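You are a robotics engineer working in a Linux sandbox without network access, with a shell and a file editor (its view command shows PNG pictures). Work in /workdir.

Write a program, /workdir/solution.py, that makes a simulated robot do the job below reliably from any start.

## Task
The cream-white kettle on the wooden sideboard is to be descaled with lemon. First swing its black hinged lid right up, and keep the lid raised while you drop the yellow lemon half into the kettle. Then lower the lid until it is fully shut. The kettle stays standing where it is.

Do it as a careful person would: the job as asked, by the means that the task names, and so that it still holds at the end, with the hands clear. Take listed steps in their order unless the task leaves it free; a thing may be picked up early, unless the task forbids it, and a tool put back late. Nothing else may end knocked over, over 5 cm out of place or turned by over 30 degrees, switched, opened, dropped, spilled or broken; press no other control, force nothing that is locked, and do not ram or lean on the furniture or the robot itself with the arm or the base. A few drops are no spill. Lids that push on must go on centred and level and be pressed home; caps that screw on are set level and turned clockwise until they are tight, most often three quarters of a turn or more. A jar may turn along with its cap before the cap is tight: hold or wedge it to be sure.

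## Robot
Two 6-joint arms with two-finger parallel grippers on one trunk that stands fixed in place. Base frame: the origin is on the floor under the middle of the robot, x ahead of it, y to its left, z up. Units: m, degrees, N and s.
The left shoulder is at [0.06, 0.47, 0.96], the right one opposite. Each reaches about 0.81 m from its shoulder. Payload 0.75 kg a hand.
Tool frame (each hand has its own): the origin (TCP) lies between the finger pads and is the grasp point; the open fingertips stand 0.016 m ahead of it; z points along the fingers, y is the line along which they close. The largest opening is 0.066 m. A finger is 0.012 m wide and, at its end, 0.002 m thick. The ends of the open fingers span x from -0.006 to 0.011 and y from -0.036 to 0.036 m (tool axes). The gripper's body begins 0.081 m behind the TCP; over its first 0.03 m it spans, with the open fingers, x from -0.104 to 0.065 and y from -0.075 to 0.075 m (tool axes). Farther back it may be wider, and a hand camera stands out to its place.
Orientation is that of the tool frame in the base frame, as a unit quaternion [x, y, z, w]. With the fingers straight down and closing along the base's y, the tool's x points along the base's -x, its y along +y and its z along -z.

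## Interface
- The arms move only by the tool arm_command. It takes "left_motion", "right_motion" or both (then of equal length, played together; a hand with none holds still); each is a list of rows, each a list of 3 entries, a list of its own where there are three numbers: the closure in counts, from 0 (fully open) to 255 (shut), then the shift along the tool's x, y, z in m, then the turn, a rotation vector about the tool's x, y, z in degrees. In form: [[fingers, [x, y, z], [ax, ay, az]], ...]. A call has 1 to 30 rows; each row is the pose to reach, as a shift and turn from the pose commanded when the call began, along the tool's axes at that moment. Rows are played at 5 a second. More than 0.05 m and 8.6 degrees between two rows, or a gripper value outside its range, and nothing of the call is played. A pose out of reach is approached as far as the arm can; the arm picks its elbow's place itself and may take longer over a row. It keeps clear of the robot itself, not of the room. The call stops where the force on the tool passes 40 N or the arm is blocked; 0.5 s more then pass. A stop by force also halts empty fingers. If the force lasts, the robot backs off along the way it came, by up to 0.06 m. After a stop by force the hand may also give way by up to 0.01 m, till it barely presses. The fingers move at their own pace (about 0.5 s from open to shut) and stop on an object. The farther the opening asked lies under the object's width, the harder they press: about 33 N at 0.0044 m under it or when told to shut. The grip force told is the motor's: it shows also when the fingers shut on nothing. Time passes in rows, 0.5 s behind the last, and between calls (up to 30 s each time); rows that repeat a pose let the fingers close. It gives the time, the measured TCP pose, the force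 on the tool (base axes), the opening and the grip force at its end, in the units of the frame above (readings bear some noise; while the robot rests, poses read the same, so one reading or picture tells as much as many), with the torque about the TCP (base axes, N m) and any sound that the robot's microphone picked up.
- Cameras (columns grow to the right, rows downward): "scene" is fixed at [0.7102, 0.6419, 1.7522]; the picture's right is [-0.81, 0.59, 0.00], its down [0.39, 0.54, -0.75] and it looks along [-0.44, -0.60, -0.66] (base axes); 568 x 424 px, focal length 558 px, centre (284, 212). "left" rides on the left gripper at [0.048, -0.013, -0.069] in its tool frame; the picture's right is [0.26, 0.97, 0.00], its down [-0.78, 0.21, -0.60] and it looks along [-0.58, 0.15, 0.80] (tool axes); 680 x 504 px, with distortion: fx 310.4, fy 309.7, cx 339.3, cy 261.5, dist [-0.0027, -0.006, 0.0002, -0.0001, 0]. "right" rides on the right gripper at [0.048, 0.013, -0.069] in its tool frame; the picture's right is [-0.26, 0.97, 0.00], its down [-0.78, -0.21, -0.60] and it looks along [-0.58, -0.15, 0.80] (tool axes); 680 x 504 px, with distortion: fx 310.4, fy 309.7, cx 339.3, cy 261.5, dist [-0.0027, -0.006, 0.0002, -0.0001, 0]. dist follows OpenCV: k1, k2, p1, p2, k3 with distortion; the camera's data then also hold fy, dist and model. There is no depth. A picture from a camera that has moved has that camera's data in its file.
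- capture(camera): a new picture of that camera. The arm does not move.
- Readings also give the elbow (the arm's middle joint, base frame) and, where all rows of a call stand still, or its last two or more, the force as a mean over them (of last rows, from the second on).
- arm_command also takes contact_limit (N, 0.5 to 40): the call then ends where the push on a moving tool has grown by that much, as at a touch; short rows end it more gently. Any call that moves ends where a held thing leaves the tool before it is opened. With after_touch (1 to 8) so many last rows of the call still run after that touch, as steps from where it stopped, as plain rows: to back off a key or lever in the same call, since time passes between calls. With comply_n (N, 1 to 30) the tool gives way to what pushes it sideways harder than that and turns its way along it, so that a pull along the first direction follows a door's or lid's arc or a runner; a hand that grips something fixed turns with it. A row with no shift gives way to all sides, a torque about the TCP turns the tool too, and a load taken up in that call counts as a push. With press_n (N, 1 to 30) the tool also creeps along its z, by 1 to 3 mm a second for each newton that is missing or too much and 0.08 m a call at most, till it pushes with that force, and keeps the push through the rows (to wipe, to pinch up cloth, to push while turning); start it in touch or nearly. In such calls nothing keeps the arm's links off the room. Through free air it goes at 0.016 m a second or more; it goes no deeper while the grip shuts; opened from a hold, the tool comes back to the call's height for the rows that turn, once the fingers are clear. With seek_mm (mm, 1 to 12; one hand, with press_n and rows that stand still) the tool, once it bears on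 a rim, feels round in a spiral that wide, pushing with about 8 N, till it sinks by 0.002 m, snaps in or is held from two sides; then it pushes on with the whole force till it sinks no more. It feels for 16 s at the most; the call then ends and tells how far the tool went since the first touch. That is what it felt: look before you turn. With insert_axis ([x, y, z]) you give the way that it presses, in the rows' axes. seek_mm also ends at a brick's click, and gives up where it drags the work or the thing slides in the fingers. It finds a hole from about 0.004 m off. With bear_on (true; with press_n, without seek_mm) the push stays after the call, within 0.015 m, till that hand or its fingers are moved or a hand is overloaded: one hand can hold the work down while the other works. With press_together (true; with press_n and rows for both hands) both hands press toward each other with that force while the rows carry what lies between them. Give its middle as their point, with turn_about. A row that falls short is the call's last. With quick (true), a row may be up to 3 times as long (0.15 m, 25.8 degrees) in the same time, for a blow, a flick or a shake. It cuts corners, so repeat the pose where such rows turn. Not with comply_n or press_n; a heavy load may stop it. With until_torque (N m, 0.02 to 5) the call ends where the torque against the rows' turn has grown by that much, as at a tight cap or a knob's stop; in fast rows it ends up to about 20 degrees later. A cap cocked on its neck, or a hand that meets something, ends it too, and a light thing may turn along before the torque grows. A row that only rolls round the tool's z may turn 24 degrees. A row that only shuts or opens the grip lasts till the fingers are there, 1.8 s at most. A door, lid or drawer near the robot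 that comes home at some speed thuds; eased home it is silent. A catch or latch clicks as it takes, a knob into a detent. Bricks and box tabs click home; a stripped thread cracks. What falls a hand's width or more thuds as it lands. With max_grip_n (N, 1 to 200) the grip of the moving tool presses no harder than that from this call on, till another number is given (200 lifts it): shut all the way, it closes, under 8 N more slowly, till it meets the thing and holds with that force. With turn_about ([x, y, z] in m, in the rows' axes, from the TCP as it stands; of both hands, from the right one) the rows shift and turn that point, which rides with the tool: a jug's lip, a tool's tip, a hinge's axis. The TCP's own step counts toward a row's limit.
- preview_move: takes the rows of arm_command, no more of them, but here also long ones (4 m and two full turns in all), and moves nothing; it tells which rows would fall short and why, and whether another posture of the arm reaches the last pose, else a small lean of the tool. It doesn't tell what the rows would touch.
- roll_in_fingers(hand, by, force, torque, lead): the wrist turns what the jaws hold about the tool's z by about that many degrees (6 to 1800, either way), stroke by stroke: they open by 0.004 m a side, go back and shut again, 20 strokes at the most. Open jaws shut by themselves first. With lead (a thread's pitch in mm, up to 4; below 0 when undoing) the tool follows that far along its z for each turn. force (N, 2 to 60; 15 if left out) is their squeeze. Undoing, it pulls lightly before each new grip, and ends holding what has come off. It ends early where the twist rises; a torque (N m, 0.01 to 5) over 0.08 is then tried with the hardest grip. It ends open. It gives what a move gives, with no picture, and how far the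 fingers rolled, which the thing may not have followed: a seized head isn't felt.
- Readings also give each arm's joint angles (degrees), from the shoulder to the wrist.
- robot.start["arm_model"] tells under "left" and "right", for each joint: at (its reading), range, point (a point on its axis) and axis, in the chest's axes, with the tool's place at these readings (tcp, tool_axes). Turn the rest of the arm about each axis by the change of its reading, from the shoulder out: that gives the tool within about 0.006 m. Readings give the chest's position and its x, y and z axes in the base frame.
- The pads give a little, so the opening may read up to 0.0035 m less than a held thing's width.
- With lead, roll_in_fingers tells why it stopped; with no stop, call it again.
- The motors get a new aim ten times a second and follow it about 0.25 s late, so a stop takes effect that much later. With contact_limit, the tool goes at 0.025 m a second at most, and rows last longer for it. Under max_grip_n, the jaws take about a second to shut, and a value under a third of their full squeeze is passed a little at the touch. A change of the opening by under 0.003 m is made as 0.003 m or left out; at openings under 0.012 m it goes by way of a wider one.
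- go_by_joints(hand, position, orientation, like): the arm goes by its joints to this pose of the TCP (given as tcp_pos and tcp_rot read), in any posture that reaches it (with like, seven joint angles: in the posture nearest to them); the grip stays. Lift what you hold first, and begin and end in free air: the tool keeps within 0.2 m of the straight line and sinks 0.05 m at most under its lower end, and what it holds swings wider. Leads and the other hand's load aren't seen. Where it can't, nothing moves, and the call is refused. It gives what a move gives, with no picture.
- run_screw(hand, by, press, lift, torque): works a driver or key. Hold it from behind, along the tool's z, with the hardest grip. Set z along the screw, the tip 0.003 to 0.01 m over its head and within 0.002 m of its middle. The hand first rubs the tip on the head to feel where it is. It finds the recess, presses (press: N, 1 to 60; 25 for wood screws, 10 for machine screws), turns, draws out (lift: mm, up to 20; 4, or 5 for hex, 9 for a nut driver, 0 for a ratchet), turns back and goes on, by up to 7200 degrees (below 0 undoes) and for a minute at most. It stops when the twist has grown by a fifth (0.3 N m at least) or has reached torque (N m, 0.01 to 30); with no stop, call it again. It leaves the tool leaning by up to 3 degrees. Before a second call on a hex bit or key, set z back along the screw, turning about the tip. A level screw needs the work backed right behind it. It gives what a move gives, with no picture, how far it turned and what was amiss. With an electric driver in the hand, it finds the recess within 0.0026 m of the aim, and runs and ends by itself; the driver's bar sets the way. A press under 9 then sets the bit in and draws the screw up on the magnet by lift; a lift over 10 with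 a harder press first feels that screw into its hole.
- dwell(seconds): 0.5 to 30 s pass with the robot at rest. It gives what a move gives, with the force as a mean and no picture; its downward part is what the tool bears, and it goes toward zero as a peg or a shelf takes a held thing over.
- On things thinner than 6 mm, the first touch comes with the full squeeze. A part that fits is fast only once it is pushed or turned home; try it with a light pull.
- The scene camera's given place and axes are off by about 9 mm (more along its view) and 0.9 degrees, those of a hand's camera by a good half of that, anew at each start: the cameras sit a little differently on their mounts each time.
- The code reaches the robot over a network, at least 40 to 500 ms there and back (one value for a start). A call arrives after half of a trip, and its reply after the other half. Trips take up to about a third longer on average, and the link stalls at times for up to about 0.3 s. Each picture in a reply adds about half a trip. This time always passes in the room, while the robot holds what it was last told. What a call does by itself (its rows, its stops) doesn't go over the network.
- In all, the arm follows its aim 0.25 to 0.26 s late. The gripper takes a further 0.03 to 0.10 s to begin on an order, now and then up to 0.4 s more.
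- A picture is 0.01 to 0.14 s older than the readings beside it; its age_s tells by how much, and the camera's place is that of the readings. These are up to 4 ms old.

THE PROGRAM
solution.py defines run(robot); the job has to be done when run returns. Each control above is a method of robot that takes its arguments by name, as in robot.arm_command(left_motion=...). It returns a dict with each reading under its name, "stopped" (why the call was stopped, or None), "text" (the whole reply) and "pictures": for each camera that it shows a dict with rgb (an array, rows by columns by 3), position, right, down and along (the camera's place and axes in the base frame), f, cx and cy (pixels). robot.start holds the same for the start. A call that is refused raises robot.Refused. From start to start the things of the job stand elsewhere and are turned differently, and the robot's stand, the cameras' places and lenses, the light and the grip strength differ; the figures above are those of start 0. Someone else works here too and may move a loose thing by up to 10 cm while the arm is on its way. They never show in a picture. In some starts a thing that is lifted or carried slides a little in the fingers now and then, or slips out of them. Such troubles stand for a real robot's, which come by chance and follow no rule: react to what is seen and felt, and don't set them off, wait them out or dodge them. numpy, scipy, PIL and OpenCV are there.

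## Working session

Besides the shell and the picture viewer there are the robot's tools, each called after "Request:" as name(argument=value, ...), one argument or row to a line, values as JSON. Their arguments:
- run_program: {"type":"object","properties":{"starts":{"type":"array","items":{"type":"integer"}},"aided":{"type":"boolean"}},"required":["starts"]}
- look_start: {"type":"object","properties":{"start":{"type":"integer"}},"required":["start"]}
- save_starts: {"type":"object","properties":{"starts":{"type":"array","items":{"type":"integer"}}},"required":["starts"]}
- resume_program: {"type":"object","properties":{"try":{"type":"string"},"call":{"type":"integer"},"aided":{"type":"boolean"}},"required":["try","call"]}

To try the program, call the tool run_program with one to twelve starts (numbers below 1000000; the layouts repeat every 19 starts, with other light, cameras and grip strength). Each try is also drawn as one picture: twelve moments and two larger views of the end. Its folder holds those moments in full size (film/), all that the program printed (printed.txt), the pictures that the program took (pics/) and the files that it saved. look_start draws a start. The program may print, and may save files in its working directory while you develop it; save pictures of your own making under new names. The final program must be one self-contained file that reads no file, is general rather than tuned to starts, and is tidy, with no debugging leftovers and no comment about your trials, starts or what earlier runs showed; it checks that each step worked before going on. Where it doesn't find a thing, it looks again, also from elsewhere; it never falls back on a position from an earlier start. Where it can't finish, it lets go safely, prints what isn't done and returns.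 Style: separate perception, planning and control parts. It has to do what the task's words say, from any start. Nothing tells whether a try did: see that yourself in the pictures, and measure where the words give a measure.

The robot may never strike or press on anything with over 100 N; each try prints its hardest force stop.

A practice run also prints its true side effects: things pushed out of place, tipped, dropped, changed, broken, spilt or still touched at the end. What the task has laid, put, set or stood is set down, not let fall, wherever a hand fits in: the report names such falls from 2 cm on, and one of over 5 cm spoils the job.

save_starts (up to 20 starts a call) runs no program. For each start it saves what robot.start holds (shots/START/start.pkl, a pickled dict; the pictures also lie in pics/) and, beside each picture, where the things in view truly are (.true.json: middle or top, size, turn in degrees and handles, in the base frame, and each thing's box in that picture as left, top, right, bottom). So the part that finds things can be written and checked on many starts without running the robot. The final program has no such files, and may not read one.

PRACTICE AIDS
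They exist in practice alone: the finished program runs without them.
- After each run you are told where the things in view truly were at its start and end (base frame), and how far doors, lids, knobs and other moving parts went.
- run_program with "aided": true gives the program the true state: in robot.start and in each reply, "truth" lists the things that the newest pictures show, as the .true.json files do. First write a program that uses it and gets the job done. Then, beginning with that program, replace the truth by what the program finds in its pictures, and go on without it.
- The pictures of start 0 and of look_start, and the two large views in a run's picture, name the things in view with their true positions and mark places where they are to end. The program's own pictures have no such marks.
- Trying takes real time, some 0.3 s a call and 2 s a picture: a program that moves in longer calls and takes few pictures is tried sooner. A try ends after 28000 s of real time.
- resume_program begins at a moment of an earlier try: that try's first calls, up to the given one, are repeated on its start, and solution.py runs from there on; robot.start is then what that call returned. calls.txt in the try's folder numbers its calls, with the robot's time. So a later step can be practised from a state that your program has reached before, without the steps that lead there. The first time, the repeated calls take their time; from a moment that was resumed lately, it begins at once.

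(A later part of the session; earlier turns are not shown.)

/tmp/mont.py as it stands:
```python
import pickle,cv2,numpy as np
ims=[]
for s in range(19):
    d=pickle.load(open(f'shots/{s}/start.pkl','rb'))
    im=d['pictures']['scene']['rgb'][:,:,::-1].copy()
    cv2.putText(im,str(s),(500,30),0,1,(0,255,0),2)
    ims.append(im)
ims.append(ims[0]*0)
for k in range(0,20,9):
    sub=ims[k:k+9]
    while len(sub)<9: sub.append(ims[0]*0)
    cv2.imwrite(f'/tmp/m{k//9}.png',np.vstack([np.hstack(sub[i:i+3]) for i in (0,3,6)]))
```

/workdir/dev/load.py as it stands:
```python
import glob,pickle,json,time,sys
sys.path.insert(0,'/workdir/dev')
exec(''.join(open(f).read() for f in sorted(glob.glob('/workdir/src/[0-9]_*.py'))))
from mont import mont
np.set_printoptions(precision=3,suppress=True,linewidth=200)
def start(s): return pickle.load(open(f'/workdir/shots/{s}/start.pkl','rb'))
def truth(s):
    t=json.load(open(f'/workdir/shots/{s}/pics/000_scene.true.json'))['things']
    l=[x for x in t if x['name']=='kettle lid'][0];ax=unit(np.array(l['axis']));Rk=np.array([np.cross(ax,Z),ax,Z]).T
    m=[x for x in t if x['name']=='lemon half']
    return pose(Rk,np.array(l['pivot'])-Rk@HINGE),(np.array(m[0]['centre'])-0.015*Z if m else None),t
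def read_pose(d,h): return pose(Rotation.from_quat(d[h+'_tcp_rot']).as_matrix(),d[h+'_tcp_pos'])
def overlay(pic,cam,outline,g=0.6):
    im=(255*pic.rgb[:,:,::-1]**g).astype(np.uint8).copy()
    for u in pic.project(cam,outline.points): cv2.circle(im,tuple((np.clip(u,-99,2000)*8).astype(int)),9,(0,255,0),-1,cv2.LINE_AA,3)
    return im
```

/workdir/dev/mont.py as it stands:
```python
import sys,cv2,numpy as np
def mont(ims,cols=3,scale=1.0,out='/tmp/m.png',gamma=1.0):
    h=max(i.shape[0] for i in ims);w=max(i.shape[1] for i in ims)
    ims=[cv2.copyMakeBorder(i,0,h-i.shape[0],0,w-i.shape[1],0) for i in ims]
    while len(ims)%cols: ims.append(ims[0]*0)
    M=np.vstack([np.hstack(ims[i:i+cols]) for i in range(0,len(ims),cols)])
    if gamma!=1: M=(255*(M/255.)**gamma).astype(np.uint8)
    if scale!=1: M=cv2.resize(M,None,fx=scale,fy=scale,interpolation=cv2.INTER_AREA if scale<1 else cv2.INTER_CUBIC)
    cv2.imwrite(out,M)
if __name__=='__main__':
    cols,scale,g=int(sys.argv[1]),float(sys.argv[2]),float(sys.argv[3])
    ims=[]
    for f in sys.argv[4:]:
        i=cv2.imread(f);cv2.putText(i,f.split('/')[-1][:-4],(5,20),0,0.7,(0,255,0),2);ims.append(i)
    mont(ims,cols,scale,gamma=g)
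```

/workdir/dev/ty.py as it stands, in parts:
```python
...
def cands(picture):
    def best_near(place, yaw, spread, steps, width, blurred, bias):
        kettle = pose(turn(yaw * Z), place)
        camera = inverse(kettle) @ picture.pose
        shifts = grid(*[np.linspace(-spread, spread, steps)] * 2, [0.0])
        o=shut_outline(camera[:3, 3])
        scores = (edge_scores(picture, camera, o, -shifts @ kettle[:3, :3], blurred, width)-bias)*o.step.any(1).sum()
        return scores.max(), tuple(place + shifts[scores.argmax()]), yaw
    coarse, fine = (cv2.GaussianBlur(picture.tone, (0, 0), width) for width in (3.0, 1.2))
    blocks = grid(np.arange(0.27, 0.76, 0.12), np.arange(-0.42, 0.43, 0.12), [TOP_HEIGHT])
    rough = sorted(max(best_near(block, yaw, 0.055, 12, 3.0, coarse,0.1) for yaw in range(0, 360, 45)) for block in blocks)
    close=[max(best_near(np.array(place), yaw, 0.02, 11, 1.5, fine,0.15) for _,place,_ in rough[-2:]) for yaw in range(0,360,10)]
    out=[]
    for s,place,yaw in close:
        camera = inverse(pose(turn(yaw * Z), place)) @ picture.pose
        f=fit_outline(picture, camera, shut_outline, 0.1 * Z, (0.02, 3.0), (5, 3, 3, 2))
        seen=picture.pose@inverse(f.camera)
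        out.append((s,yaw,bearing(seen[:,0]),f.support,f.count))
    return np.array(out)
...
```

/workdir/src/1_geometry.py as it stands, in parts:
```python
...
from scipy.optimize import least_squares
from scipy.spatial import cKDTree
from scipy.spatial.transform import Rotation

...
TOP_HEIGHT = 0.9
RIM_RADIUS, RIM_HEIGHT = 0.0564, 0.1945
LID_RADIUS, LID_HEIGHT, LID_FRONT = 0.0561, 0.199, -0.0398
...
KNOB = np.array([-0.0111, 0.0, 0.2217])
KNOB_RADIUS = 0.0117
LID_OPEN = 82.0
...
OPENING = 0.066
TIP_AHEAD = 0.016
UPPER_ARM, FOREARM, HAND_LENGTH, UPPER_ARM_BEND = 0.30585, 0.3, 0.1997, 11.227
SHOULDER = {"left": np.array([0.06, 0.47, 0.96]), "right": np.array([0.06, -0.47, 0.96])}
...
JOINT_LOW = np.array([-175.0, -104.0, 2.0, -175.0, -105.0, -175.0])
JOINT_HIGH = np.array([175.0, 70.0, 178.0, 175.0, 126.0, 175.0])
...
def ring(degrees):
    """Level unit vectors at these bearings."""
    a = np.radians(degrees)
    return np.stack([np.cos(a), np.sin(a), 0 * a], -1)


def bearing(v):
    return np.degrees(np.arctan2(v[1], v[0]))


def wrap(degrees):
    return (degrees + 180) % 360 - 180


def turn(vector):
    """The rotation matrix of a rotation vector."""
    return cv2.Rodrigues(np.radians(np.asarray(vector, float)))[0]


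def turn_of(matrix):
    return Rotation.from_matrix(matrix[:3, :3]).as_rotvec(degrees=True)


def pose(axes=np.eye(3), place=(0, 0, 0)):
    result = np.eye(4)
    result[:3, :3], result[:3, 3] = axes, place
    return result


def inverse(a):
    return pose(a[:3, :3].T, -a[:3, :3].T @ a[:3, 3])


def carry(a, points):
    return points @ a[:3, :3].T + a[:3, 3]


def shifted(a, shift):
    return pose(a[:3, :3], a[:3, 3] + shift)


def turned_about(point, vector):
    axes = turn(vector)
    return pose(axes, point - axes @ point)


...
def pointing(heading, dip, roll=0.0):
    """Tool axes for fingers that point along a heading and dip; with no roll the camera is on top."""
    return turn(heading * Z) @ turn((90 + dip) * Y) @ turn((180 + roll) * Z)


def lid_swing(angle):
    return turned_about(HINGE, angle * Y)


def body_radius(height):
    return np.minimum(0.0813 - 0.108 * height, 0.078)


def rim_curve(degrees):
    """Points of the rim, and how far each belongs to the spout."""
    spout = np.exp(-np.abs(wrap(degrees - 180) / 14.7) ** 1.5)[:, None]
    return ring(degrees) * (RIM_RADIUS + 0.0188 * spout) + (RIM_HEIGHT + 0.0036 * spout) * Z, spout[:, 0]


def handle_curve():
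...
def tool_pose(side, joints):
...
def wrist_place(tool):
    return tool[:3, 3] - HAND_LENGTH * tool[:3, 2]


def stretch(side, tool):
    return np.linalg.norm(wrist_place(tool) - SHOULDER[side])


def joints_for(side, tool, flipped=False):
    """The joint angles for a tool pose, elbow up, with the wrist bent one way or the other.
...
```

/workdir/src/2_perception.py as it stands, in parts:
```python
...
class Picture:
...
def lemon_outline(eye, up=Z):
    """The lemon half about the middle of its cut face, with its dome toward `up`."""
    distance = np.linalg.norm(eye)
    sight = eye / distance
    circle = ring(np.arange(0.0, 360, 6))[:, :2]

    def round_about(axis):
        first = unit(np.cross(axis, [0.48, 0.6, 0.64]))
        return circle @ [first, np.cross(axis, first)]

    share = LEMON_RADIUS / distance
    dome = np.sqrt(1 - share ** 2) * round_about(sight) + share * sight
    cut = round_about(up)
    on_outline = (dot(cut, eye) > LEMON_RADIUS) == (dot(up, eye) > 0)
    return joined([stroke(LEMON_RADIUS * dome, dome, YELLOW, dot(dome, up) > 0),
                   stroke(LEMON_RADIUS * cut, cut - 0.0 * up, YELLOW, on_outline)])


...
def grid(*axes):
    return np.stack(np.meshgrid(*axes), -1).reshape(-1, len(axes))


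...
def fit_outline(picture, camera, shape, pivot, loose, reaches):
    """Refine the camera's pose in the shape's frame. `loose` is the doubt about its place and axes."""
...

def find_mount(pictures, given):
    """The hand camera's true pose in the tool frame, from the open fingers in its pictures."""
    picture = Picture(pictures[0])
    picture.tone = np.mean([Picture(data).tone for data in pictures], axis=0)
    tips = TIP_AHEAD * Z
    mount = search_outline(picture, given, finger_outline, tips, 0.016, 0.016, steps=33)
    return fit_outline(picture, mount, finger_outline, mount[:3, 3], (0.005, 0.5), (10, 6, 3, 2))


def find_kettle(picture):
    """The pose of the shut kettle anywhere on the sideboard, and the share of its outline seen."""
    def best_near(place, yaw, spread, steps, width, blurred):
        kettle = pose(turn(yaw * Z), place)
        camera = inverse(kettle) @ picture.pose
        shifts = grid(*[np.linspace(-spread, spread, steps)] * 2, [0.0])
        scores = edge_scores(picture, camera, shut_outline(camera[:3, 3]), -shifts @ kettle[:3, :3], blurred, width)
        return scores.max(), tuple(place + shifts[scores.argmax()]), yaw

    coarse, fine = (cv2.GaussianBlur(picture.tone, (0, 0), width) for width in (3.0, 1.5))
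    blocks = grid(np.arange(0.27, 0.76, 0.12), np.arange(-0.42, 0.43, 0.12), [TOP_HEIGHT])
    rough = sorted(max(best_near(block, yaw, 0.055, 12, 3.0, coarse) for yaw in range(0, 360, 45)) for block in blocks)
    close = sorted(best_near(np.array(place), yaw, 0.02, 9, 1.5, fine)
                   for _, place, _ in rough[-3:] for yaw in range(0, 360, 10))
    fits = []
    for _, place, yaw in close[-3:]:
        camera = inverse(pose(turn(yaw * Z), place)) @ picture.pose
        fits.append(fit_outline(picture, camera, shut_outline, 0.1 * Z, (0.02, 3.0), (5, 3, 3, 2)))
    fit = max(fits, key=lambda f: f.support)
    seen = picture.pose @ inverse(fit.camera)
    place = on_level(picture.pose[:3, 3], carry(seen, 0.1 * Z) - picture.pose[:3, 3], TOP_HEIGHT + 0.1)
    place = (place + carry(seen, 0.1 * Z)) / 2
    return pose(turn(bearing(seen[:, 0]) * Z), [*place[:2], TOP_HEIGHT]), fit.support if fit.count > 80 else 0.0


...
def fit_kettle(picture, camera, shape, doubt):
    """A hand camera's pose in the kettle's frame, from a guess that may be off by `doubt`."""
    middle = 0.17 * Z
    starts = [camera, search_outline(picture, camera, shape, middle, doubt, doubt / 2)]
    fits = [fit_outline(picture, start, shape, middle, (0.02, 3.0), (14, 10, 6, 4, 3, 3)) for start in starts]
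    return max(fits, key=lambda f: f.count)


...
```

```bash
cd /workdir/dev; cat > t1.py <<'EOF'
from load import *
log=pickle.load(open('../runs/002_start0/log.pkl','rb'))
for i,(tag,r,cmd) in enumerate(log):
    if 'right_tcp_pos' in r:
        for h in('right','left'):
            q=np.array(r[h+'_joint angles'])[[0,1,3,4,5,6]];T=read_pose(r,h);F=tool_pose(h,q)
            if (h=='right' and i<14) or (h=='left' and i>20): print(i,tag,h,q,((F-T)[:3,3]*1000).round(1),round(gap(F,T)[1],2),(joints_for(h,F,q[4]<0)-q).round(3),(joints_for(h,T,q[4]<0)-q).round(2))
    else: print(i,tag,list(r.keys()))
print(log[2][1]['text'])
EOF
python3 t1.py; cat ctl0.py | head -80
```

```text
0 fold right [ 51.  -28.9  85.3  -1.7  60.8   1. ] [ 0.1 -0.2 -0.5] 0.2 [-0. -0. -0.  0.  0. -0.] [ 0.03 -0.05  0.06  0.02 -0.21  0.01]
1 gbj right [  50.1  -29.1   85.2 -120.3  -49.8  -59.7] [ 0.4 -0.1 -0.2] 0.09 [-0.  0. -0. -0. -0.  0.] [ 0.06  0.02 -0.05  0.01 -0.04  0.02]
2 v right [  25.9   -5.9   87.9 -123.5  -51.6  -61.7] [ 0.2 -0.4  0.6] 0.11 [ 0. -0.  0.  0.  0. -0.] [ 0.09  0.02  0.04 -0.11  0.05  0.11]
3 R ['stopped', 'text', 'taken', 'truth', 'pictures']
4 v right [  15.8   12.5   80.7 -100.6  -73.8  -89.1] [-0.3  0.1  0. ] 0.13 [ 0.  0.  0. -0.  0. -0.] [-0.01  0.03 -0.08 -0.09  0.01  0.18]
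5 R ['stopped', 'text', 'taken', 'truth', 'pictures']
6 v right [ 21.6  16.2  80.3 -99.3 -67.9 -91.4] [ 0.2  0.3 -0. ] 0.05 [-0.  0.  0.  0. -0. -0.] [-0.02 -0.09  0.13  0.03  0.04 -0.07]
7 R ['stopped', 'text', 'taken', 'truth', 'pictures']
8 v right [ 27.5  20.5  75.5 -99.1 -62.2 -90.3] [-0.5  0.4  0.7] 0.23 [-0. -0.  0.  0.  0. -0.] [-0.06  0.05 -0.04 -0.14 -0.04  0.23]
9 R ['stopped', 'text', 'taken', 'truth', 'pictures']
10 v right [ 32.6  25.9  68.9 -99.9 -57.4 -87.7] [-0.  -0.3 -0.3] 0.05 [ 0. -0.  0. -0. -0.  0.] [ 0.03  0.02 -0.11 -0.1   0.04  0.12]
11 R ['stopped', 'text', 'taken', 'truth', 'pictures']
12 v right [ 32.7  26.2  70.2 -98.6 -56.8 -90.5] [ 0.3 -0.4  0.1] 0.18 [ 0.  0. -0.  0.  0.  0.] [ 0.03  0.08 -0.14 -0.1  -0.13  0.19]
13 R ['stopped', 'text', 'taken', 'truth', 'pictures']
14 S ['stopped', 'text', 'taken', 'truth', 'pictures']
17 Rg ['stopped', 'text', 'taken', 'truth', 'pictures']
19 Rg ['stopped', 'text', 'taken', 'truth', 'pictures']
21 Rg ['stopped', 'text', 'taken', 'truth', 'pictures']
22 l left [40.2 18.7 64.7 -0.4 87.4  0.5] [0.2 0.2 0.4] 0.08 [ 0.  0. -0. -0.  0.  0.] [ 0.01  0.02  0.05  0.05 -0.04  0.07]
23 L ['stopped', 'text', 'taken', 'truth', 'pictures']
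24 l left [40.3 19.1 76.1 -0.4 74.8  0.3] [-0.   0.2  0. ] 0.12 [ 0.  0.  0.  0. -0.  0.] [-0.03 -0.    0.02  0.11 -0.06 -0.01]
25 L ['stopped', 'text', 'taken', 'truth', 'pictures']
26 l left [40.2 20.1 81.5 -0.4 68.4  0.3] [0.2 0.2 0.7] 0.02 [-0. -0.  0.  0. -0. -0.] [ 0.04  0.01  0.12 -0.01 -0.13  0.02]
27 L ['stopped', 'text', 'taken', 'truth', 'pictures']
28 S ['stopped', 'text', 'taken', 'truth', 'pictures']
29 l left [ 40.3  36.1  14.2  -0.5 120.1   0.2] [-0.2  0.1  0.1] 0.15 [ 0.    -3.14   6.341  0.015 -3.201  0.031] [-0.   -3.14  6.34  0.   -3.35  0.06]
30 l left [49.4 -1.2 82.8  0.3 45.7 -0.8] [-0.1 -0.2 -0.7] 0.07 [ 0. -0.  0. -0.  0.  0.] [-0.01 -0.02 -0.09 -0.04  0.06  0.06]
31 L ['stopped', 'text', 'taken', 'truth', 'pictures']
32 l left [ 49.5  -1.6  83.2   0.1  45.  159. ] [-0.3 -0.   0.2] 0.09 [ 0. -0.  0.  0.  0.  0.] [-0.07  0.03 -0.01  0.13 -0.01 -0.05]
33 L ['stopped', 'text', 'taken', 'truth', 'pictures']
34 S ['stopped', 'text', 'taken', 'truth', 'pictures']
time: 8.9
left_tcp_pos: [0.3005, 0.4699, 1.1581]
left_tcp_rot: [-0.001, 1.0, 0.001, -0.003]
left_force: [-0.8, 0.2, 0.8]
left_ft_torque: [-0.06, 0.1, 0.0]
left_grip_width: 0.066
left_grasp_force: 0.1
left_joint angles: [0.1, -19.3, 0.0, 90.8, -0.1, 108.9, 0.1]
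left_elbow: [0.0171, 0.4701, 1.2629]
right_tcp_pos: [0.4169, -0.1511, 1.2374]
right_tcp_rot: [0.671, 0.471, 0.47, -0.328]
right_force: [1.2, 0.2, 4.4]
right_ft_torque: [0.2, -0.13, -0.25]
right_grip_width: 0.066
right_grasp_force: 0.1
right_joint angles: [25.9, -5.9, 0.0, 87.9, -123.5, -51.6, -61.7]
right_elbow: [0.0862, -0.458, 1.265]
right joints allow a turn about the tool's z of: [230.0, -110.0]
chest position: [0.0, 0.0001, 0.96]
chest axes: [[1.0, 0.0, 0.0], [0.0, 1.0, 0.0], [0.0, 0.0, 1.0]]
import pickle
class Dev:
    def __init__(s,robot):
        s.r=robot; s.last=robot.start; s.log=[]
        s.cmd={h:s.pose(h) for h in SH}; s.grip={h:0 for h in SH}
    def pose(s,h):
        return Rot.from_quat(s.last[h+'_tcp_rot']).as_matrix(),np.array(s.last[h+'_tcp_pos'])
    def q(s,h):
        q=s.last[h+'_joint angles'];return np.array([q[0],q[1],q[3],q[4],q[5],q[6]])
    def rec(s,tag,r):
        s.last={**s.last,**r}; s.log.append((tag,r,dict(s.cmd)))
        return r
    def play(s,h,poses,grip=None,tag='',**kw):
        if grip is not None: s.grip[h]=grip
        for i in range(0,len(poses),30):
            R0,p0=s.cmd[h]
            rows=[[s.grip[h],(R0.T@(p-p0)).tolist(),Rot.from_matrix(R0.T@R).as_rotvec(degrees=True).tolist()] for R,p in poses[i:i+30]]
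            r=s.r.arm_command(**{h+'_motion':rows},**kw)
            s.cmd[h]=poses[i:i+30][-1]
            s.rec(tag,r)
            R,p=s.pose(h)
            print(tag,h,'t',r['time'],'stop',r['stopped'],'p',p.round(4),'err',((p-s.cmd[h][1])*1000).round(1),Rot.from_matrix(R@s.cmd[h][0].T).as_rotvec(degrees=True).round(1),'F',r[h+'_force'],'w',r[h+'_grip_width'],r[h+'_grasp_force'],'q',r[h+'_joint angles'],list(r.get('pictures',{})))
            if r['stopped']: s.cmd[h]=s.pose(h); break
        return r
    def line(s,h,R,p,step=0.03,ang=6,**kw):
        R0,p0=s.cmd[h]; v=Rot.from_matrix(R0.T@R).as_rotvec(degrees=True)
        n=max(1,int(np.ceil(max(np.linalg.norm(p-p0)/step,np.linalg.norm(v)/ang))))
        return s.play(h,[(R0@rv(v*k/n),p0+(p-p0)*k/n) for k in range(1,n+1)],**kw)
    def joints(s,h,q1,**kw):
        q0=s.q(h)
        for n in range(2,200):
            P=[fk(h,q0+(q1-q0)*k/n)[:2] for k in range(n+1)];P[0]=s.cmd[h]
            if all(np.linalg.norm(a[1]-b[1])<0.04 and Rot.from_matrix(a[0].T@b[0]).magnitude()<np.radians(7.5) for a,b in zip(P,P[1:])): break
        return s.play(h,P[1:],**kw)
    def cap(s,c,tag=''):
        return s.rec(tag,s.r.capture(camera=c))
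    def save(s):
        pickle.dump(s.log,open('log.pkl','wb'))
def thing(r,n): return [t for t in (r['truth']['things'] if isinstance(r['truth'],dict) else r['truth']) if t['name']==n][0]
```

```bash
cd /workdir; python3 - <<'EOF'
import re
p='src/2_perception.py';s=open(p).read()
old=s[s.index('    coarse, fine = (cv2.GaussianBlur'):s.index('    seen = picture.pose @ inverse(fit.camera)')]
new='''    coarse, fine = (cv2.GaussianBlur(picture.tone, (0, 0), width) for width in (3.0, 1.2))
    blocks = grid(np.arange(0.27, 0.76, 0.12), np.arange(-0.42, 0.43, 0.12), [TOP_HEIGHT])
    rough = sorted(max(best_near(block, yaw, 0.055, 12, 3.0, coarse) for yaw in range(0, 360, 45)) for block in blocks)
    fits = []
    for yaw in range(0, 360, 10):
        _, place = max(best_near(np.array(place), yaw, 0.02, 11, 1.5, fine) for _, place in rough[-2:])
        camera = inverse(pose(turn(yaw * Z), place)) @ picture.pose
        fits.append(fit_outline(picture, camera, shut_outline, 0.1 * Z, (0.02, 3.0), (5, 3, 3, 2)))
    fit = max(fits, key=merit)
'''
s=s.replace(old,new)
s=s.replace("return scores.max(), tuple(place + shifts[scores.argmax()]), yaw","return scores.max(), tuple(place + shifts[scores.argmax()])")
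s=s.replace('''def find_mount(''','''def merit(fit):
    """Outline points that lie on an edge count for a fit, the others against it."""
    return fit.count * (1.7 - 0.7 / max(fit.support, 0.01))


def find_mount(''')
s=s.replace("return max(fits, key=lambda f: f.count)","return max(fits, key=merit)")
s=s.replace("cut - 0.0 * up","cut")
s=s.rstrip()+'''


class ArmModel:
    """Ties an arm's joint readings to where its tool is in the room, from sightings of the kettle."""

    DOUBT = np.r_[0.025, 0.025, 0.003, 0.5, 0.5, 2.0, np.full(6, 1.5)]

    def __init__(self, side):
        self.side = side
        self.base, self.offsets, self.sightings = np.eye(4), np.zeros(6), []

    def tool(self, joints):
        return self.base @ tool_pose(self.side, joints + self.offsets)

    def joints(self, tool, flipped):
        return joints_for(self.side, inverse(self.base) @ tool, flipped) - self.offsets

    def spare_reach(self, tool):
        return UPPER_ARM + FOREARM - stretch(self.side, inverse(self.base) @ tool)

    def add_sighting(self, joints, tool, landmark):
        """Refit the model. It is made truest at the landmark and for the newest sighting."""
        def adopt(scaled):
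            values = scaled * self.DOUBT
            self.base, self.offsets = shifted(turned_about(landmark, values[3:6]), values[:3]), values[6:]

        def misfit(scaled):
            adopt(scaled)
            parts = [scaled]
            for age, (reading, seen) in enumerate(self.sightings):
                error = self.tool(reading) @ inverse(seen)
                parts += [(carry(error, landmark) - landmark) / (0.0006 + 0.001 * age), turn_of(error) / (0.7 + 0.2 * age)]
            return np.concatenate(parts)

        self.sightings = [(joints, tool)] + self.sightings[:5]
        adopt(least_squares(misfit, np.full(12, 1e-3)).x)


'''
open(p,'w').write(s)
p='src/1_geometry.py';s=open(p).read()
s=s.replace("from scipy.spatial import cKDTree\n","from scipy.spatial.distance import cdist\n")
open(p,'w').write(s.rstrip()+'\n\n\n')
EOF
cat > src/3_planning.py <<'EOF'
# ----------------------------------------------------------------------------------------------
# Planning: hands and kettle are sets of balls (x, y, z, radius); the least strained pose is chosen
# ----------------------------------------------------------------------------------------------

KNOB_IN_HAND = np.array([0.001, 0.0, 0.008])
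LEMON_IN_HAND = np.array([0.004, 0.0, TIP_AHEAD])
DROP_POINT = np.array([-0.006, 0.0, RIM_HEIGHT + 0.035])


def balls(points, radius):
    return np.c_[points, np.broadcast_to(radius, len(points))]


def placed(at, some_balls):
    return balls(carry(at, some_balls[:, :3]), some_balls[:, 3])


def clearance(a, b):
    return (cdist(a[:, :3], b[:, :3]) - a[:, 3:] - b[:, 3]).min()


def hand_balls(opening):
    half = opening / 2
    pairs = np.array([(0.004, half + 0.003, 0.01, 0.006), (0.002, half + 0.008, -0.012, 0.012),
                      (0.0, half + 0.013, -0.036, 0.019), (-0.003, half + 0.02, -0.065, 0.026),
                      (0.0, 0.045, -0.097, 0.03), (0.052, 0.013, -0.078, 0.018)])
    body = [(-0.0825, 0.0, -0.105, 0.03), (-0.045, 0.0, -0.118, 0.025), (0, 0, -0.14, 0.035), (0, 0, -0.19, 0.035)]
    return np.vstack([pairs, pairs * [1, -1, 1, 1], body])


def kettle_balls(lid_at):
    bearings = np.arange(0.0, 360, 15)
    wall = [balls((body_radius(height) - 0.02) * ring(bearings) + height * Z, 0.02)
            for height in np.linspace(0.02, 0.175, 9)]
    lid = np.vstack([radius * ring(bearings) + LID_HEIGHT * Z for radius in (0.025, LID_RADIUS - 0.003)])
    lid[:, 0] = np.maximum(lid[:, 0], LID_FRONT + 0.003)
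    switch = [(0.055, -0.097, 0.022, 0.025)]
    return np.vstack(wall + [balls(rim_curve(bearings)[0], 0.003), balls(handle_curve(), 0.012), switch,
                             placed(lid_swing(lid_at), balls(lid, 0.005))])


def shortfall(value, wanted):
    """Zero while the value is as large as wanted, one where nothing is left of it."""
    return max(0.0, 1 - value / wanted) ** 2


def strain(model, tool, flipped):
    """Grows as a pose nears the end of the arm's reach, a joint's limit or the straight wrist; 1 is at it."""
    joints = model.joints(tool, flipped)
    travel_left = np.minimum(joints - JOINT_LOW, JOINT_HIGH - joints).min()
    return (shortfall(model.spare_reach(tool) - 0.002, 0.015) + shortfall(travel_left - 3, 12)
            + shortfall(abs(joints[4]) - 8, 15))


def holding(point, in_hand, heading, dip, roll=0.0):
    """The tool pose that has this point at a place between its fingers."""
    axes = pointing(heading, dip, roll)
    return pose(axes, point - axes @ in_hand)


def stood_off(tool, back, up):
    """The tool pose drawn back level, against the way it points, and raised."""
    return shifted(tool, up * Z - back * ring(bearing(tool[:, 2])))


def plan_knob_grip(model, kettle, wrist_ways):
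    """A grip on the knob, from the side, that can follow the lid up and then leaves the mouth free.

    Gives the tool pose in the kettle's frame and the way the wrist is bent for it.
    """
    hand = hand_balls(2 * KNOB_RADIUS)
    over_mouth = balls(DROP_POINT + np.outer([0.0, 0.04, 0.08], Z), 0.04)

    def cost(grip, dip, flipped):
        tools = [kettle @ lid_swing(angle) @ grip for angle in np.linspace(0, LID_OPEN, 4)]
        sideways = max(abs(wrist_place(tool)[1] - kettle[1, 3]) for tool in tools)
        free = clearance(placed(lid_swing(LID_OPEN) @ grip, hand[hand[:, 2] < -0.08]), over_mouth)
        return (10 * max(strain(model, tool, flipped) for tool in tools) + 3 * shortfall(dip - 3, 9)
                + 2 * shortfall(free, 0.06) + shortfall(0.21 - sideways, 0.05) + 0.3 * (grip[0, 2] ** 2 + grip[2, 2] ** 2))

    options = []
    for flank, skew, dip, flipped in product((-90, 90), range(-40, 41, 4), (6, 8, 11, 15, 20, 25), wrist_ways):
        grip = holding(KNOB, KNOB_IN_HAND, flank + skew, dip)
        if model.spare_reach(kettle @ grip) > -0.05:
            options.append((cost(grip, dip, flipped), grip, flipped))
    return min(options, key=lambda option: option[0], default=(0, None, None))[1:]


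def plan_drop(model, kettle, obstacles):
    """The tool pose that holds the lemon over the mouth, with the jaws level and the camera looking in."""
    hand = hand_balls(OPENING)
    point = carry(kettle, DROP_POINT)
    outward = bearing(point - SHOULDER[model.side])

    def cost(tool, dip, roll):
        tools = (tool, drop_approach(tool))
        return (10 * max(strain(model, t, False) for t in tools) + ((dip - 40) / 40) ** 2 + (roll / 25) ** 2
                + 10 * shortfall(min(clearance(placed(t, hand), obstacles) for t in tools), 0.025))

    options = []
    for skew, dip, roll in product(range(-50, 51, 5), range(20, 56, 5), (-10, 0, 10)):
        tool = holding(point, LEMON_IN_HAND - 0.01 * Z, outward + skew, dip, roll)
        options.append((cost(tool, dip, roll), tool))
    return min(options, key=lambda option: option[0])[1]


def drop_approach(drop):
    return stood_off(drop, 0.07, 0.03)


def plan_lemon_grip(model, foot, kettle, obstacles):
    """The tool axes for taking the lemon from above. The jaws close across the sideboard, where there is room."""
    hand = hand_balls(OPENING)
    inward = -90.0 * np.sign(foot[1] - kettle[1, 3])

    def cost(tool, skew, dip):
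        tools = (tool, shifted(tool, 0.07 * Z))
        return (10 * max(strain(model, t, False) for t in tools) + (skew / 60) ** 2 + ((dip - 100) / 30) ** 2
                + 10 * shortfall(min(clearance(placed(t, hand), obstacles) for t in tools), 0.025))

    options = []
    for skew, dip in product(range(-120, 121, 10), (70, 80, 90, 95, 100)):
        tool = holding(foot, LEMON_IN_HAND, inward + skew, dip)
        options.append((cost(tool, skew, dip), tool[:3, :3]))
    return min(options, key=lambda option: option[0])[1]


EOF
cat > dev/tplan.py <<'EOF'
from load import *
def hd(T): 
    z=T[:3,2];return round(bearing(z)),round(-np.degrees(np.arcsin(z[2])))
for s in range(19):
    K,L,_=truth(s);R=ArmModel('right');M=ArmModel('left');t=time.time()
    g,f=plan_knob_grip(R,K,(False,True));T=[K@lid_swing(a)@g for a in(0,82)]
    ob=np.vstack([placed(K,kettle_balls(82)),placed(T[1],hand_balls(0.023))])
    D=plan_drop(M,K,ob);A=plan_lemon_grip(M,L,K,ob);G=pose(A,L-A@LEMON_IN_HAND)
    print(s,K[:2,3].round(2),round(bearing(K[:,0])),'grip',hd(g),f,'spare',[round(R.spare_reach(x)*1000) for x in T],R.joints(T[0],f).round(),R.joints(T[1],f).round(),'V1',R.joints(stood_off(T[0],.1,.1),f).round())
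    print('    drop',hd(D),round(D[2,1],2),M.joints(D,False).round(),round(M.spare_reach(D)*1000),'clr',round(clearance(placed(D,hand_balls(.066)),ob)*1000),round(clearance(placed(D,hand_balls(.066)),ob[-16:])*1000),'lemon',L[:2].round(2),round(bearing(A[:,0])),hd(G),M.joints(G,False).round(),round(clearance(placed(G,hand_balls(.066)),ob)*1000),round(time.time()-t,1))
EOF
cd dev; python3 tplan.py
```

```text
0 [ 0.48 -0.01] 0 grip (106, 6) True spare [43, 0] [ 29.  38.  55. -95. -77. -92.] [ 26.  59.  21. -78. -70.  -4.] V1 [ 18.  38.  37. -96. -89. -74.]
    drop (-34, 40) 0.0 [  54.   27.   52.  -19.   54. -156.] 39 clr 26 55 lemon [0.43 0.16] -90 (90, 85) [ 41.  31.  73.  -4.  80. 132.] 27 0.3
1 [ 0.43 -0.06] 0 grip (122, 15) False spare [39, 28] [28. 36. 53. 75. 95. 90.] [ 25.  50.  46. 118.  90. 155.] V1 [ 17.  44.  21.  82. 110. 112.]
    drop (-40, 40) 0.0 [  60.   28.   50.  -19.   55. -156.] 34 clr 26 57 lemon [0.36 0.12] -90 (90, 80) [ 51.  29.  76.  -6.  82. 143.] 37 0.3
2 [ 0.48 -0.07] -87 grip (90, 15) False spare [102, 193] [ 61.  20.  79. -78.  57. -89.] [  49.   -0.  105. -110.   33.   17.] V1 [  73.   11.   74.  -72.   72. -101.]
    drop (-67, 35) 0.0 [ 47.  36.  39.  20.  53. 156.] 17 clr 27 36 lemon [0.43 0.12] -90 (90, 80) [ 46.  40.  58.  -7.  90. 137.] 36 0.3
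3 [0.43 0.06] -104 grip (110, 15) False spare [17, 111] [  72.   44.   38.  -71.   69. -104.] [  72.   26.   82. -114.   74.   11.] V1 [  82.   43.   21.  -70.   85. -119.]
    drop (-98, 40) 0.0 [ 32.  20.  62.  46.  77. 112.] 60 clr 26 52 lemon [0.37 0.29] -90 (90, 80) [ 34.   9. 107.  -9.  69. 127.] 82 0.3
4 [ 0.43 -0.04] 0 grip (114, 15) True spare [56, 23] [  30.   31.   61. -105.  -84.  -91.] [ 26.  49.  43. -69. -84. -19.] V1 [  18.   37.   32. -102. -101.  -71.]
    drop (-39, 40) 0.0 [  59.   24.   57.  -19.   53. -155.] 48 clr 26 60 lemon [0.34 0.14] -90 (90, 80) [ 52.  24.  84.  -6.  79. 144.] 44 0.3
5 [0.44 0.01] -93 grip (90, 15) False spare [31, 146] [ 71.  39.  48. -74.  76. -97.] [ 65.  10.  93. -96.  54.   6.] V1 [  82.   42.   21.  -74.   92. -117.]
    drop (-100, 40) 0.0 [ 36.  33.  42.  44.  81. 118.] 22 clr 26 65 lemon [0.39 0.2 ] -90 (90, 80) [ 42.  21.  89.  -8.  77. 135.] 43 0.2
6 [0.46 0.01] -92 grip (90, 15) False spare [31, 143] [ 68.  39.  48. -73.  72. -99.] [ 62.  10.  92. -98.  49.   6.] V1 [  79.   37.   30.  -73.   87. -114.]
    drop (-94, 40) 0.0 [ 36.  33.  41.  42.  77. 123.] 20 clr 26 61 lemon [0.44 0.31] -90 (90, 80) [ 27.  17.  95.  -9.  72. 121.] 145 0.3
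7 [0.43 0.06] 0 grip (106, 6) True spare [42, 5] [ 39.  39.  54. -95. -67. -91.] [ 35.  56.  26. -78. -62.  -8.] V1 [ 28.  32.  47. -98. -79. -77.]
    drop (-38, 40) 0.0 [  52.    6.   83.  -16.   43. -159.] 115 clr 26 57 lemon [0.43 0.24] -90 (90, 85) [ 34.  20.  90.  -4.  72. 125.] 31 0.3
8 [0.36 0.02] 0 grip (122, 20) False spare [48, 33] [40. 31. 57. 70. 83. 94.] [ 35.  48.  49. 117.  86. 150.] V1 [ 28.  40.  22.  74. 102. 115.]
    drop (-47, 40) 0.0 [  61.    4.   86.  -16.   43. -159.] 123 clr 26 55 lemon [0.36 0.23] -90 (90, 80) [ 43.  14. 100.  -8.  73. 135.] 56 0.3
9 [0.43 0.06] 0 grip (106, 6) True spare [43, 6] [ 39.  38.  55. -95. -67. -91.] [ 35.  55.  27. -77. -62.  -9.] V1 [ 28.  32.  47. -98. -79. -77.]
    drop (-38, 40) 0.0 [  52.    6.   83.  -16.   43. -159.] 114 clr 26 57 lemon [0.42 0.22] -80 (-80, 90) [ 35.  19.  93.   0.  69. 135.] 23 0.3
10 [0.43 0.06] 0 grip (106, 6) True spare [41, 4] [ 39.  39.  54. -95. -67. -90.] [ 35.  57.  24. -78. -62.  -7.] V1 [ 28.  32.  46. -99. -79. -77.]
    drop (-38, 40) 0.0 [  52.    5.   84.  -16.   43. -159.] 117 clr 26 57 lemon [0.44 0.26] -90 (90, 80) [ 32.  22.  89.  -9.  75. 125.] 46 0.3
11 [ 0.5 -0. ] -81 grip (90, 15) False spare [53, 142] [ 62.  32.  60. -73.  55. -99.] [  51.   10.   91. -108.   29.   14.] V1 [  72.   21.   59.  -69.   68. -108.]
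    drop (-77, 40) 0.0 [ 38.  34.  40.  32.  67. 139.] 19 clr 26 54 lemon [0.44 0.2 ] -90 (90, 80) [ 39.  29.  76.  -8.  81. 131.] 49 0.3
12 [0.38 0.09] -96 grip (110, 15) False spare [28, 122] [  77.   40.   46.  -71.   65. -102.] [  76.   24.   85. -116.   72.   14.] V1 [  87.   34.   37.  -70.   80. -113.]
    drop (-100, 40) 0.0 [ 32.   9.  78.  47.  75. 107.] 101 clr 26 58 lemon [0.34 0.32] -90 (90, 80) [ 33.   3. 116.  -9.  67. 127.] 76 0.2
13 [0.44 0.03] -93 grip (94, 15) False spare [29, 140] [  70.   39.   47.  -73.   71. -100.] [  65.   13.   91. -102.   54.    9.] V1 [  81.   38.   30.  -72.   86. -114.]
    drop (-99, 40) 0.0 [ 34.  30.  47.  45.  80. 117.] 29 clr 26 64 lemon [0.39 0.21] -90 (90, 80) [ 42.  20.  91.  -8.  76. 134.] 39 0.2
14 [0.36 0.07] 0 grip (118, 15) False spare [38, 23] [44. 36. 52. 74. 75. 96.] [ 40.  50.  43. 117.  74. 153.] V1 [ 33.  38.  30.  74.  91. 113.]
    drop (-44, 40) 0.0 [  59.   -4.   95.  -17.   41. -157.] 155 clr 26 56 lemon [0.36 0.32] -90 (90, 80) [ 31.   5. 113.  -9.  67. 125.] 101 0.3
15 [0.38 0.02] 0 grip (122, 15) False spare [36, 29] [37. 37. 51. 75. 85. 93.] [ 34.  50.  47. 120.  82. 151.] V1 [ 26.  43.  21.  79. 101. 114.]
    drop (-45, 40) 0.0 [  59.    7.   82.  -16.   43. -159.] 111 clr 26 55 lemon [0.35 0.19] -90 (90, 85) [ 45.  16.  97.  -4.  70. 136.] 29 0.3
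16 [ 0.44 -0.  ] -1 grip (110, 11) True spare [54, 18] [  32.   33.   60. -100.  -76.  -91.] [ 29.  50.  39. -72. -75. -16.] V1 [  21.   32.   43. -101.  -91.  -75.]
    drop (-37, 40) 0.0 [  57.   18.   65.  -20.   50. -153.] 66 clr 26 62 lemon [0.42 0.28] -90 (90, 80) [ 32.  17.  96.  -9.  73. 125.] 129 0.3
17 [0.49 0.04] -109 grip (114, 15) False spare [18, 105] [  65.   44.   39.  -69.   63. -107.] [  64.   28.   80. -119.   73.   13.] V1 [  75.   36.   33.  -68.   77. -116.]
    drop (-90, 40) 0.0 [ 32.  34.  39.  42.  78. 124.] 18 clr 26 44 lemon [0.44 0.24] -90 (90, 80) [ 35.  25.  83.  -8.  78. 127.] 53 0.2
18 [0.42 0.  ] -89 grip (90, 15) False spare [55, 167] [ 72.  31.  61. -75.  71. -93.] [ 65.   5.  98. -99.  50.   8.] V1 [  83.   28.   47.  -74.   87. -107.]
    drop (-102, 40) 0.0 [ 38.  31.  45.  44.  80. 118.] 26 clr 26 70 lemon [0.33 0.17] -90 (90, 80) [ 51.  18.  94.  -6.  76. 143.] 40 0.3
```

```bash
cd /workdir; python3 - <<'EOF'
p='src/3_planning.py';s=open(p).read()
s=s.replace("3 * shortfall(dip - 3, 9)","3 * shortfall(dip - 3, 8)")
s=s.replace('''def plan_drop(model, kettle, obstacles):
    """The tool pose that holds the lemon over the mouth, with the jaws level and the camera looking in."""''','''def knob_approach(side, kettle, grip, share, back, up):
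    """A pose on the way to the knob, turned by a share of the angle to the arm's own direction."""
    tool, knob = kettle @ grip, carry(kettle, KNOB)
    swing = share * wrap(bearing(knob - SHOULDER[side]) - bearing(tool[:, 2]))
    return turned_about(knob, swing * Z) @ stood_off(tool, back, up)


def plan_drop(model, kettle, obstacles, coming_from):
    """The tool pose that holds the lemon over the mouth, with the jaws level and the camera looking in."""''')
s=s.replace('''        return (10 * max(strain(model, t, False) for t in tools) + ((dip - 40) / 40) ** 2 + (roll / 25) ** 2
''','''        twist = model.joints(tool, False)[5] - model.joints(coming_from, False)[5]
        return (10 * max(strain(model, t, False) for t in tools) + ((dip - 40) / 40) ** 2 + (roll / 25) ** 2
                + (twist / 250) ** 2
''')
open(p,'w').write(s)
p='dev/tplan.py';s=open(p).read()
s=s.replace("D=plan_drop(M,K,ob);A=plan_lemon_grip(M,L,K,ob);G=pose(A,L-A@LEMON_IN_HAND)","A=plan_lemon_grip(M,L,K,ob);G=pose(A,L-A@LEMON_IN_HAND);D=plan_drop(M,K,ob,G)")
s=s.replace("R.joints(stood_off(T[0],.1,.1),f).round()","R.joints(knob_approach('right',K,g,.5,.09,.09),f).round(),R.joints(knob_approach('right',K,g,.25,.01,.04),f).round()")
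s=s.replace("'lemon',L[:2].round(2),round(bearing(A[:,0])),hd(G),M.joints(G,False).round(),round(clearance(placed(G,hand_balls(.066)),ob)*1000),round(time.time()-t,1)","M.joints(drop_approach(D),False).round()")
open(p,'w').write(s)
EOF
cd dev; python3 tplan.py | sed 's/\. / /g;s/  */ /g'
```

```text
0 [ 0.48 -0.01] 0 grip (106, 6) True spare [43, 0] [ 29 38 55 -95 -77 -92.] [ 26 59 21 -78 -70 -4.] V1 [ 26 4 90 -94 -51 -91.] [ 30 25 70 -94 -61 -92.]
 drop (-54, 25) 0.0 [ 47 18 75 16 23 162.] 91 clr 23 50 [ 46 4 89 19 24 159.]
1 [ 0.43 -0.06] 0 grip (122, 15) False spare [39, 28] [28 36 53 75 95 90.] [ 25 50 46 118 90 155.] V1 [20 -0 90 73 67 98.] [27 20 71 75 77 92.]
 drop (-15, 30) 0.0 [ 68 35 44 -50 65 -120.] 25 clr 27 56 [ 75 25 55 -53 70 -115.]
2 [ 0.48 -0.07] -87 grip (90, 11) False spare [109, 188] [ 62 20 81 -84 57 -83.] [ 51 1 104 -107 39 15.] V1 [ 63 -6 98 -76 39 -99.] [ 60 12 85 -82 45 -90.]
 drop (-67, 35) 0.0 [ 47 36 39 20 53 156.] 17 clr 27 27 [ 44 19 61 25 50 150.]
3 [0.43 0.06] -104 grip (110, 15) False spare [17, 111] [ 72 44 38 -71 69 -104.] [ 72 26 82 -114 74 11.] V1 [ 73 10 76 -65 46 -111.] [ 71 31 53 -68 55 -108.]
 drop (-78, 40) 0.0 [ 36 10 77 37 57 128.] 96 clr 26 37 [ 29 1 83 40 64 124.]
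4 [ 0.43 -0.04] 0 grip (122, 11) False spare [35, 33] [29 39 51 79 93 90.] [ 28 49 49 120 85 152.] V1 [22 1 90 79 64 94.] [29 22 71 79 75 90.]
 drop (-59, 25) 0.0 [ 52 15 78 17 22 161.] 101 clr 19 46 [ 51 2 91 20 24 158.]
5 [0.44 0.01] -93 grip (90, 11) False spare [37, 137] [ 71 38 51 -79 75 -93.] [ 66 12 90 -95 59 5.] V1 [ 74 5 86 -76 50 -99.] [ 70 25 66 -78 60 -95.]
 drop (-80, 40) 0.0 [ 40 20 62 35 60 132.] 59 clr 26 35 [ 34 10 72 38 65 127.]
6 [0.46 0.01] -92 grip (90, 11) False spare [37, 134] [ 69 38 52 -78 71 -94.] [ 63 13 89 -96 54 5.] V1 [ 71 6 85 -75 47 -100.] [ 67 26 65 -77 56 -97.]
 drop (-94, 40) 0.0 [ 36 33 41 42 77 123.] 20 clr 26 52 [ 29 25 49 45 83 118.]
7 [0.43 0.06] 0 grip (106, 6) True spare [42, 5] [ 39 39 54 -95 -67 -91.] [ 35 56 26 -78 -62 -8.] V1 [ 38 7 87 -95 -43 -89.] [ 40 27 67 -95 -53 -90.]
 drop (-58, 30) 0.15 [ 43 2 93 28 28 158.] 149 clr 23 54 [ 40 -11 102 29 33 156.]
8 [0.36 0.02] 0 grip (122, 20) False spare [48, 33] [40 31 57 70 83 94.] [ 35 48 49 117 86 150.] V1 [ 35 -1 87 64 60 107.] [ 40 19 70 68 68 100.]
 drop (-7, 35) 0.0 [ 74 17 70 -52 73 -106.] 77 clr 27 62 [ 83 13 70 -53 82 -104.]
9 [0.43 0.06] 0 grip (106, 6) True spare [43, 6] [ 39 38 55 -95 -67 -91.] [ 35 55 27 -77 -62 -9.] V1 [ 37 6 87 -95 -44 -89.] [ 40 27 67 -95 -53 -90.]
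 drop (-58, 30) 0.15 [ 44 2 93 28 28 158.] 148 clr 23 53 [ 40 -11 102 29 33 156.]
10 [0.43 0.06] 0 grip (106, 6) True spare [41, 4] [ 39 39 54 -95 -67 -90.] [ 35 57 24 -78 -62 -7.] V1 [ 38 7 86 -95 -43 -89.] [ 41 27 66 -95 -53 -90.]
 drop (-58, 30) 0.15 [ 43 2 94 28 28 157.] 150 clr 23 54 [ 40 -11 102 29 33 156.]
11 [ 0.5 -0 ] -81 grip (90, 11) False spare [60, 137] [ 63 32 63 -80 54 -92.] [ 52 12 90 -105 34 11.] V1 [ 63 5 86 -72 36 -104.] [ 61 24 69 -76 43 -99.]
 drop (-77, 40) 0.0 [ 38 34 40 32 67 139.] 19 clr 26 46 [ 32 21 56 36 67 132.]
12 [0.38 0.09] -96 grip (106, 11) False spare [22, 105] [ 78 43 42 -76 69 -99.] [ 77 26 80 -110 75 9.] V1 [ 79 9 80 -74 45 -102.] [ 76 30 57 -75 55 -101.]
 drop (-80, 40) 0.0 [ 37 0 90 39 56 125.] 137 clr 26 36 [ 28 -8 94 42 65 120.]
13 [0.44 0.03] -93 grip (90, 11) False spare [23, 123] [ 71 43 43 -77 75 -97.] [ 66 15 85 -95 59 3.] V1 [ 73 8 82 -75 49 -100.] [ 70 29 60 -76 60 -98.]
 drop (-79, 40) 0.0 [ 39 18 65 35 59 132.] 66 clr 26 33 [ 32 8 74 38 64 127.]
14 [0.36 0.07] 0 grip (118, 15) False spare [38, 23] [44 36 52 74 75 96.] [ 40 50 43 117 74 153.] V1 [ 41 4 84 69 51 105.] [ 45 24 65 72 61 100.]
 drop (-59, 30) 0.0 [ 51 -8 105 17 24 161.] 191 clr 18 48 [ 49 -21 112 17 31 160.]
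15 [0.38 0.02] 0 grip (122, 15) False spare [36, 29] [37 37 51 75 85 93.] [ 34 50 47 120 82 151.] V1 [ 33 2 87 72 59 101.] [38 22 68 74 69 96.]
 drop (-5, 35) 0.0 [ 71 21 65 -51 74 -108.] 65 clr 27 53 [ 80 16 66 -53 83 -105.]
16 [ 0.44 -0 ] -1 grip (110, 11) True spare [54, 18] [ 32 33 60 -100 -76 -91.] [ 29 50 39 -72 -75 -16.] V1 [ 29 1 91 -103 -52 -83.] [ 33 21 73 -101 -61 -88.]
 drop (-57, 25) 0.0 [ 49 11 84 19 21 159.] 120 clr 23 50 [ 48 -2 96 21 23 157.]
17 [0.49 0.04] -109 grip (114, 15) False spare [18, 105] [ 65 44 39 -69 63 -107.] [ 64 28 80 -119 73 13.] V1 [ 66 12 74 -62 42 -114.] [ 63 33 51 -65 51 -111.]
 drop (-85, 40) 0.0 [ 33 30 46 39 72 126.] 28 clr 26 41 [ 26 21 55 42 76 121.]
18 [0.42 0 ] -89 grip (90, 11) False spare [62, 158] [ 72 31 63 -80 71 -89.] [ 66 8 96 -97 56 7.] V1 [ 74 1 91 -77 48 -98.] [ 71 20 74 -79 57 -92.]
 drop (-72, 40) 0.0 [ 45 16 69 27 51 144.] 76 clr 26 29 [ 40 4 80 30 55 140.]
```

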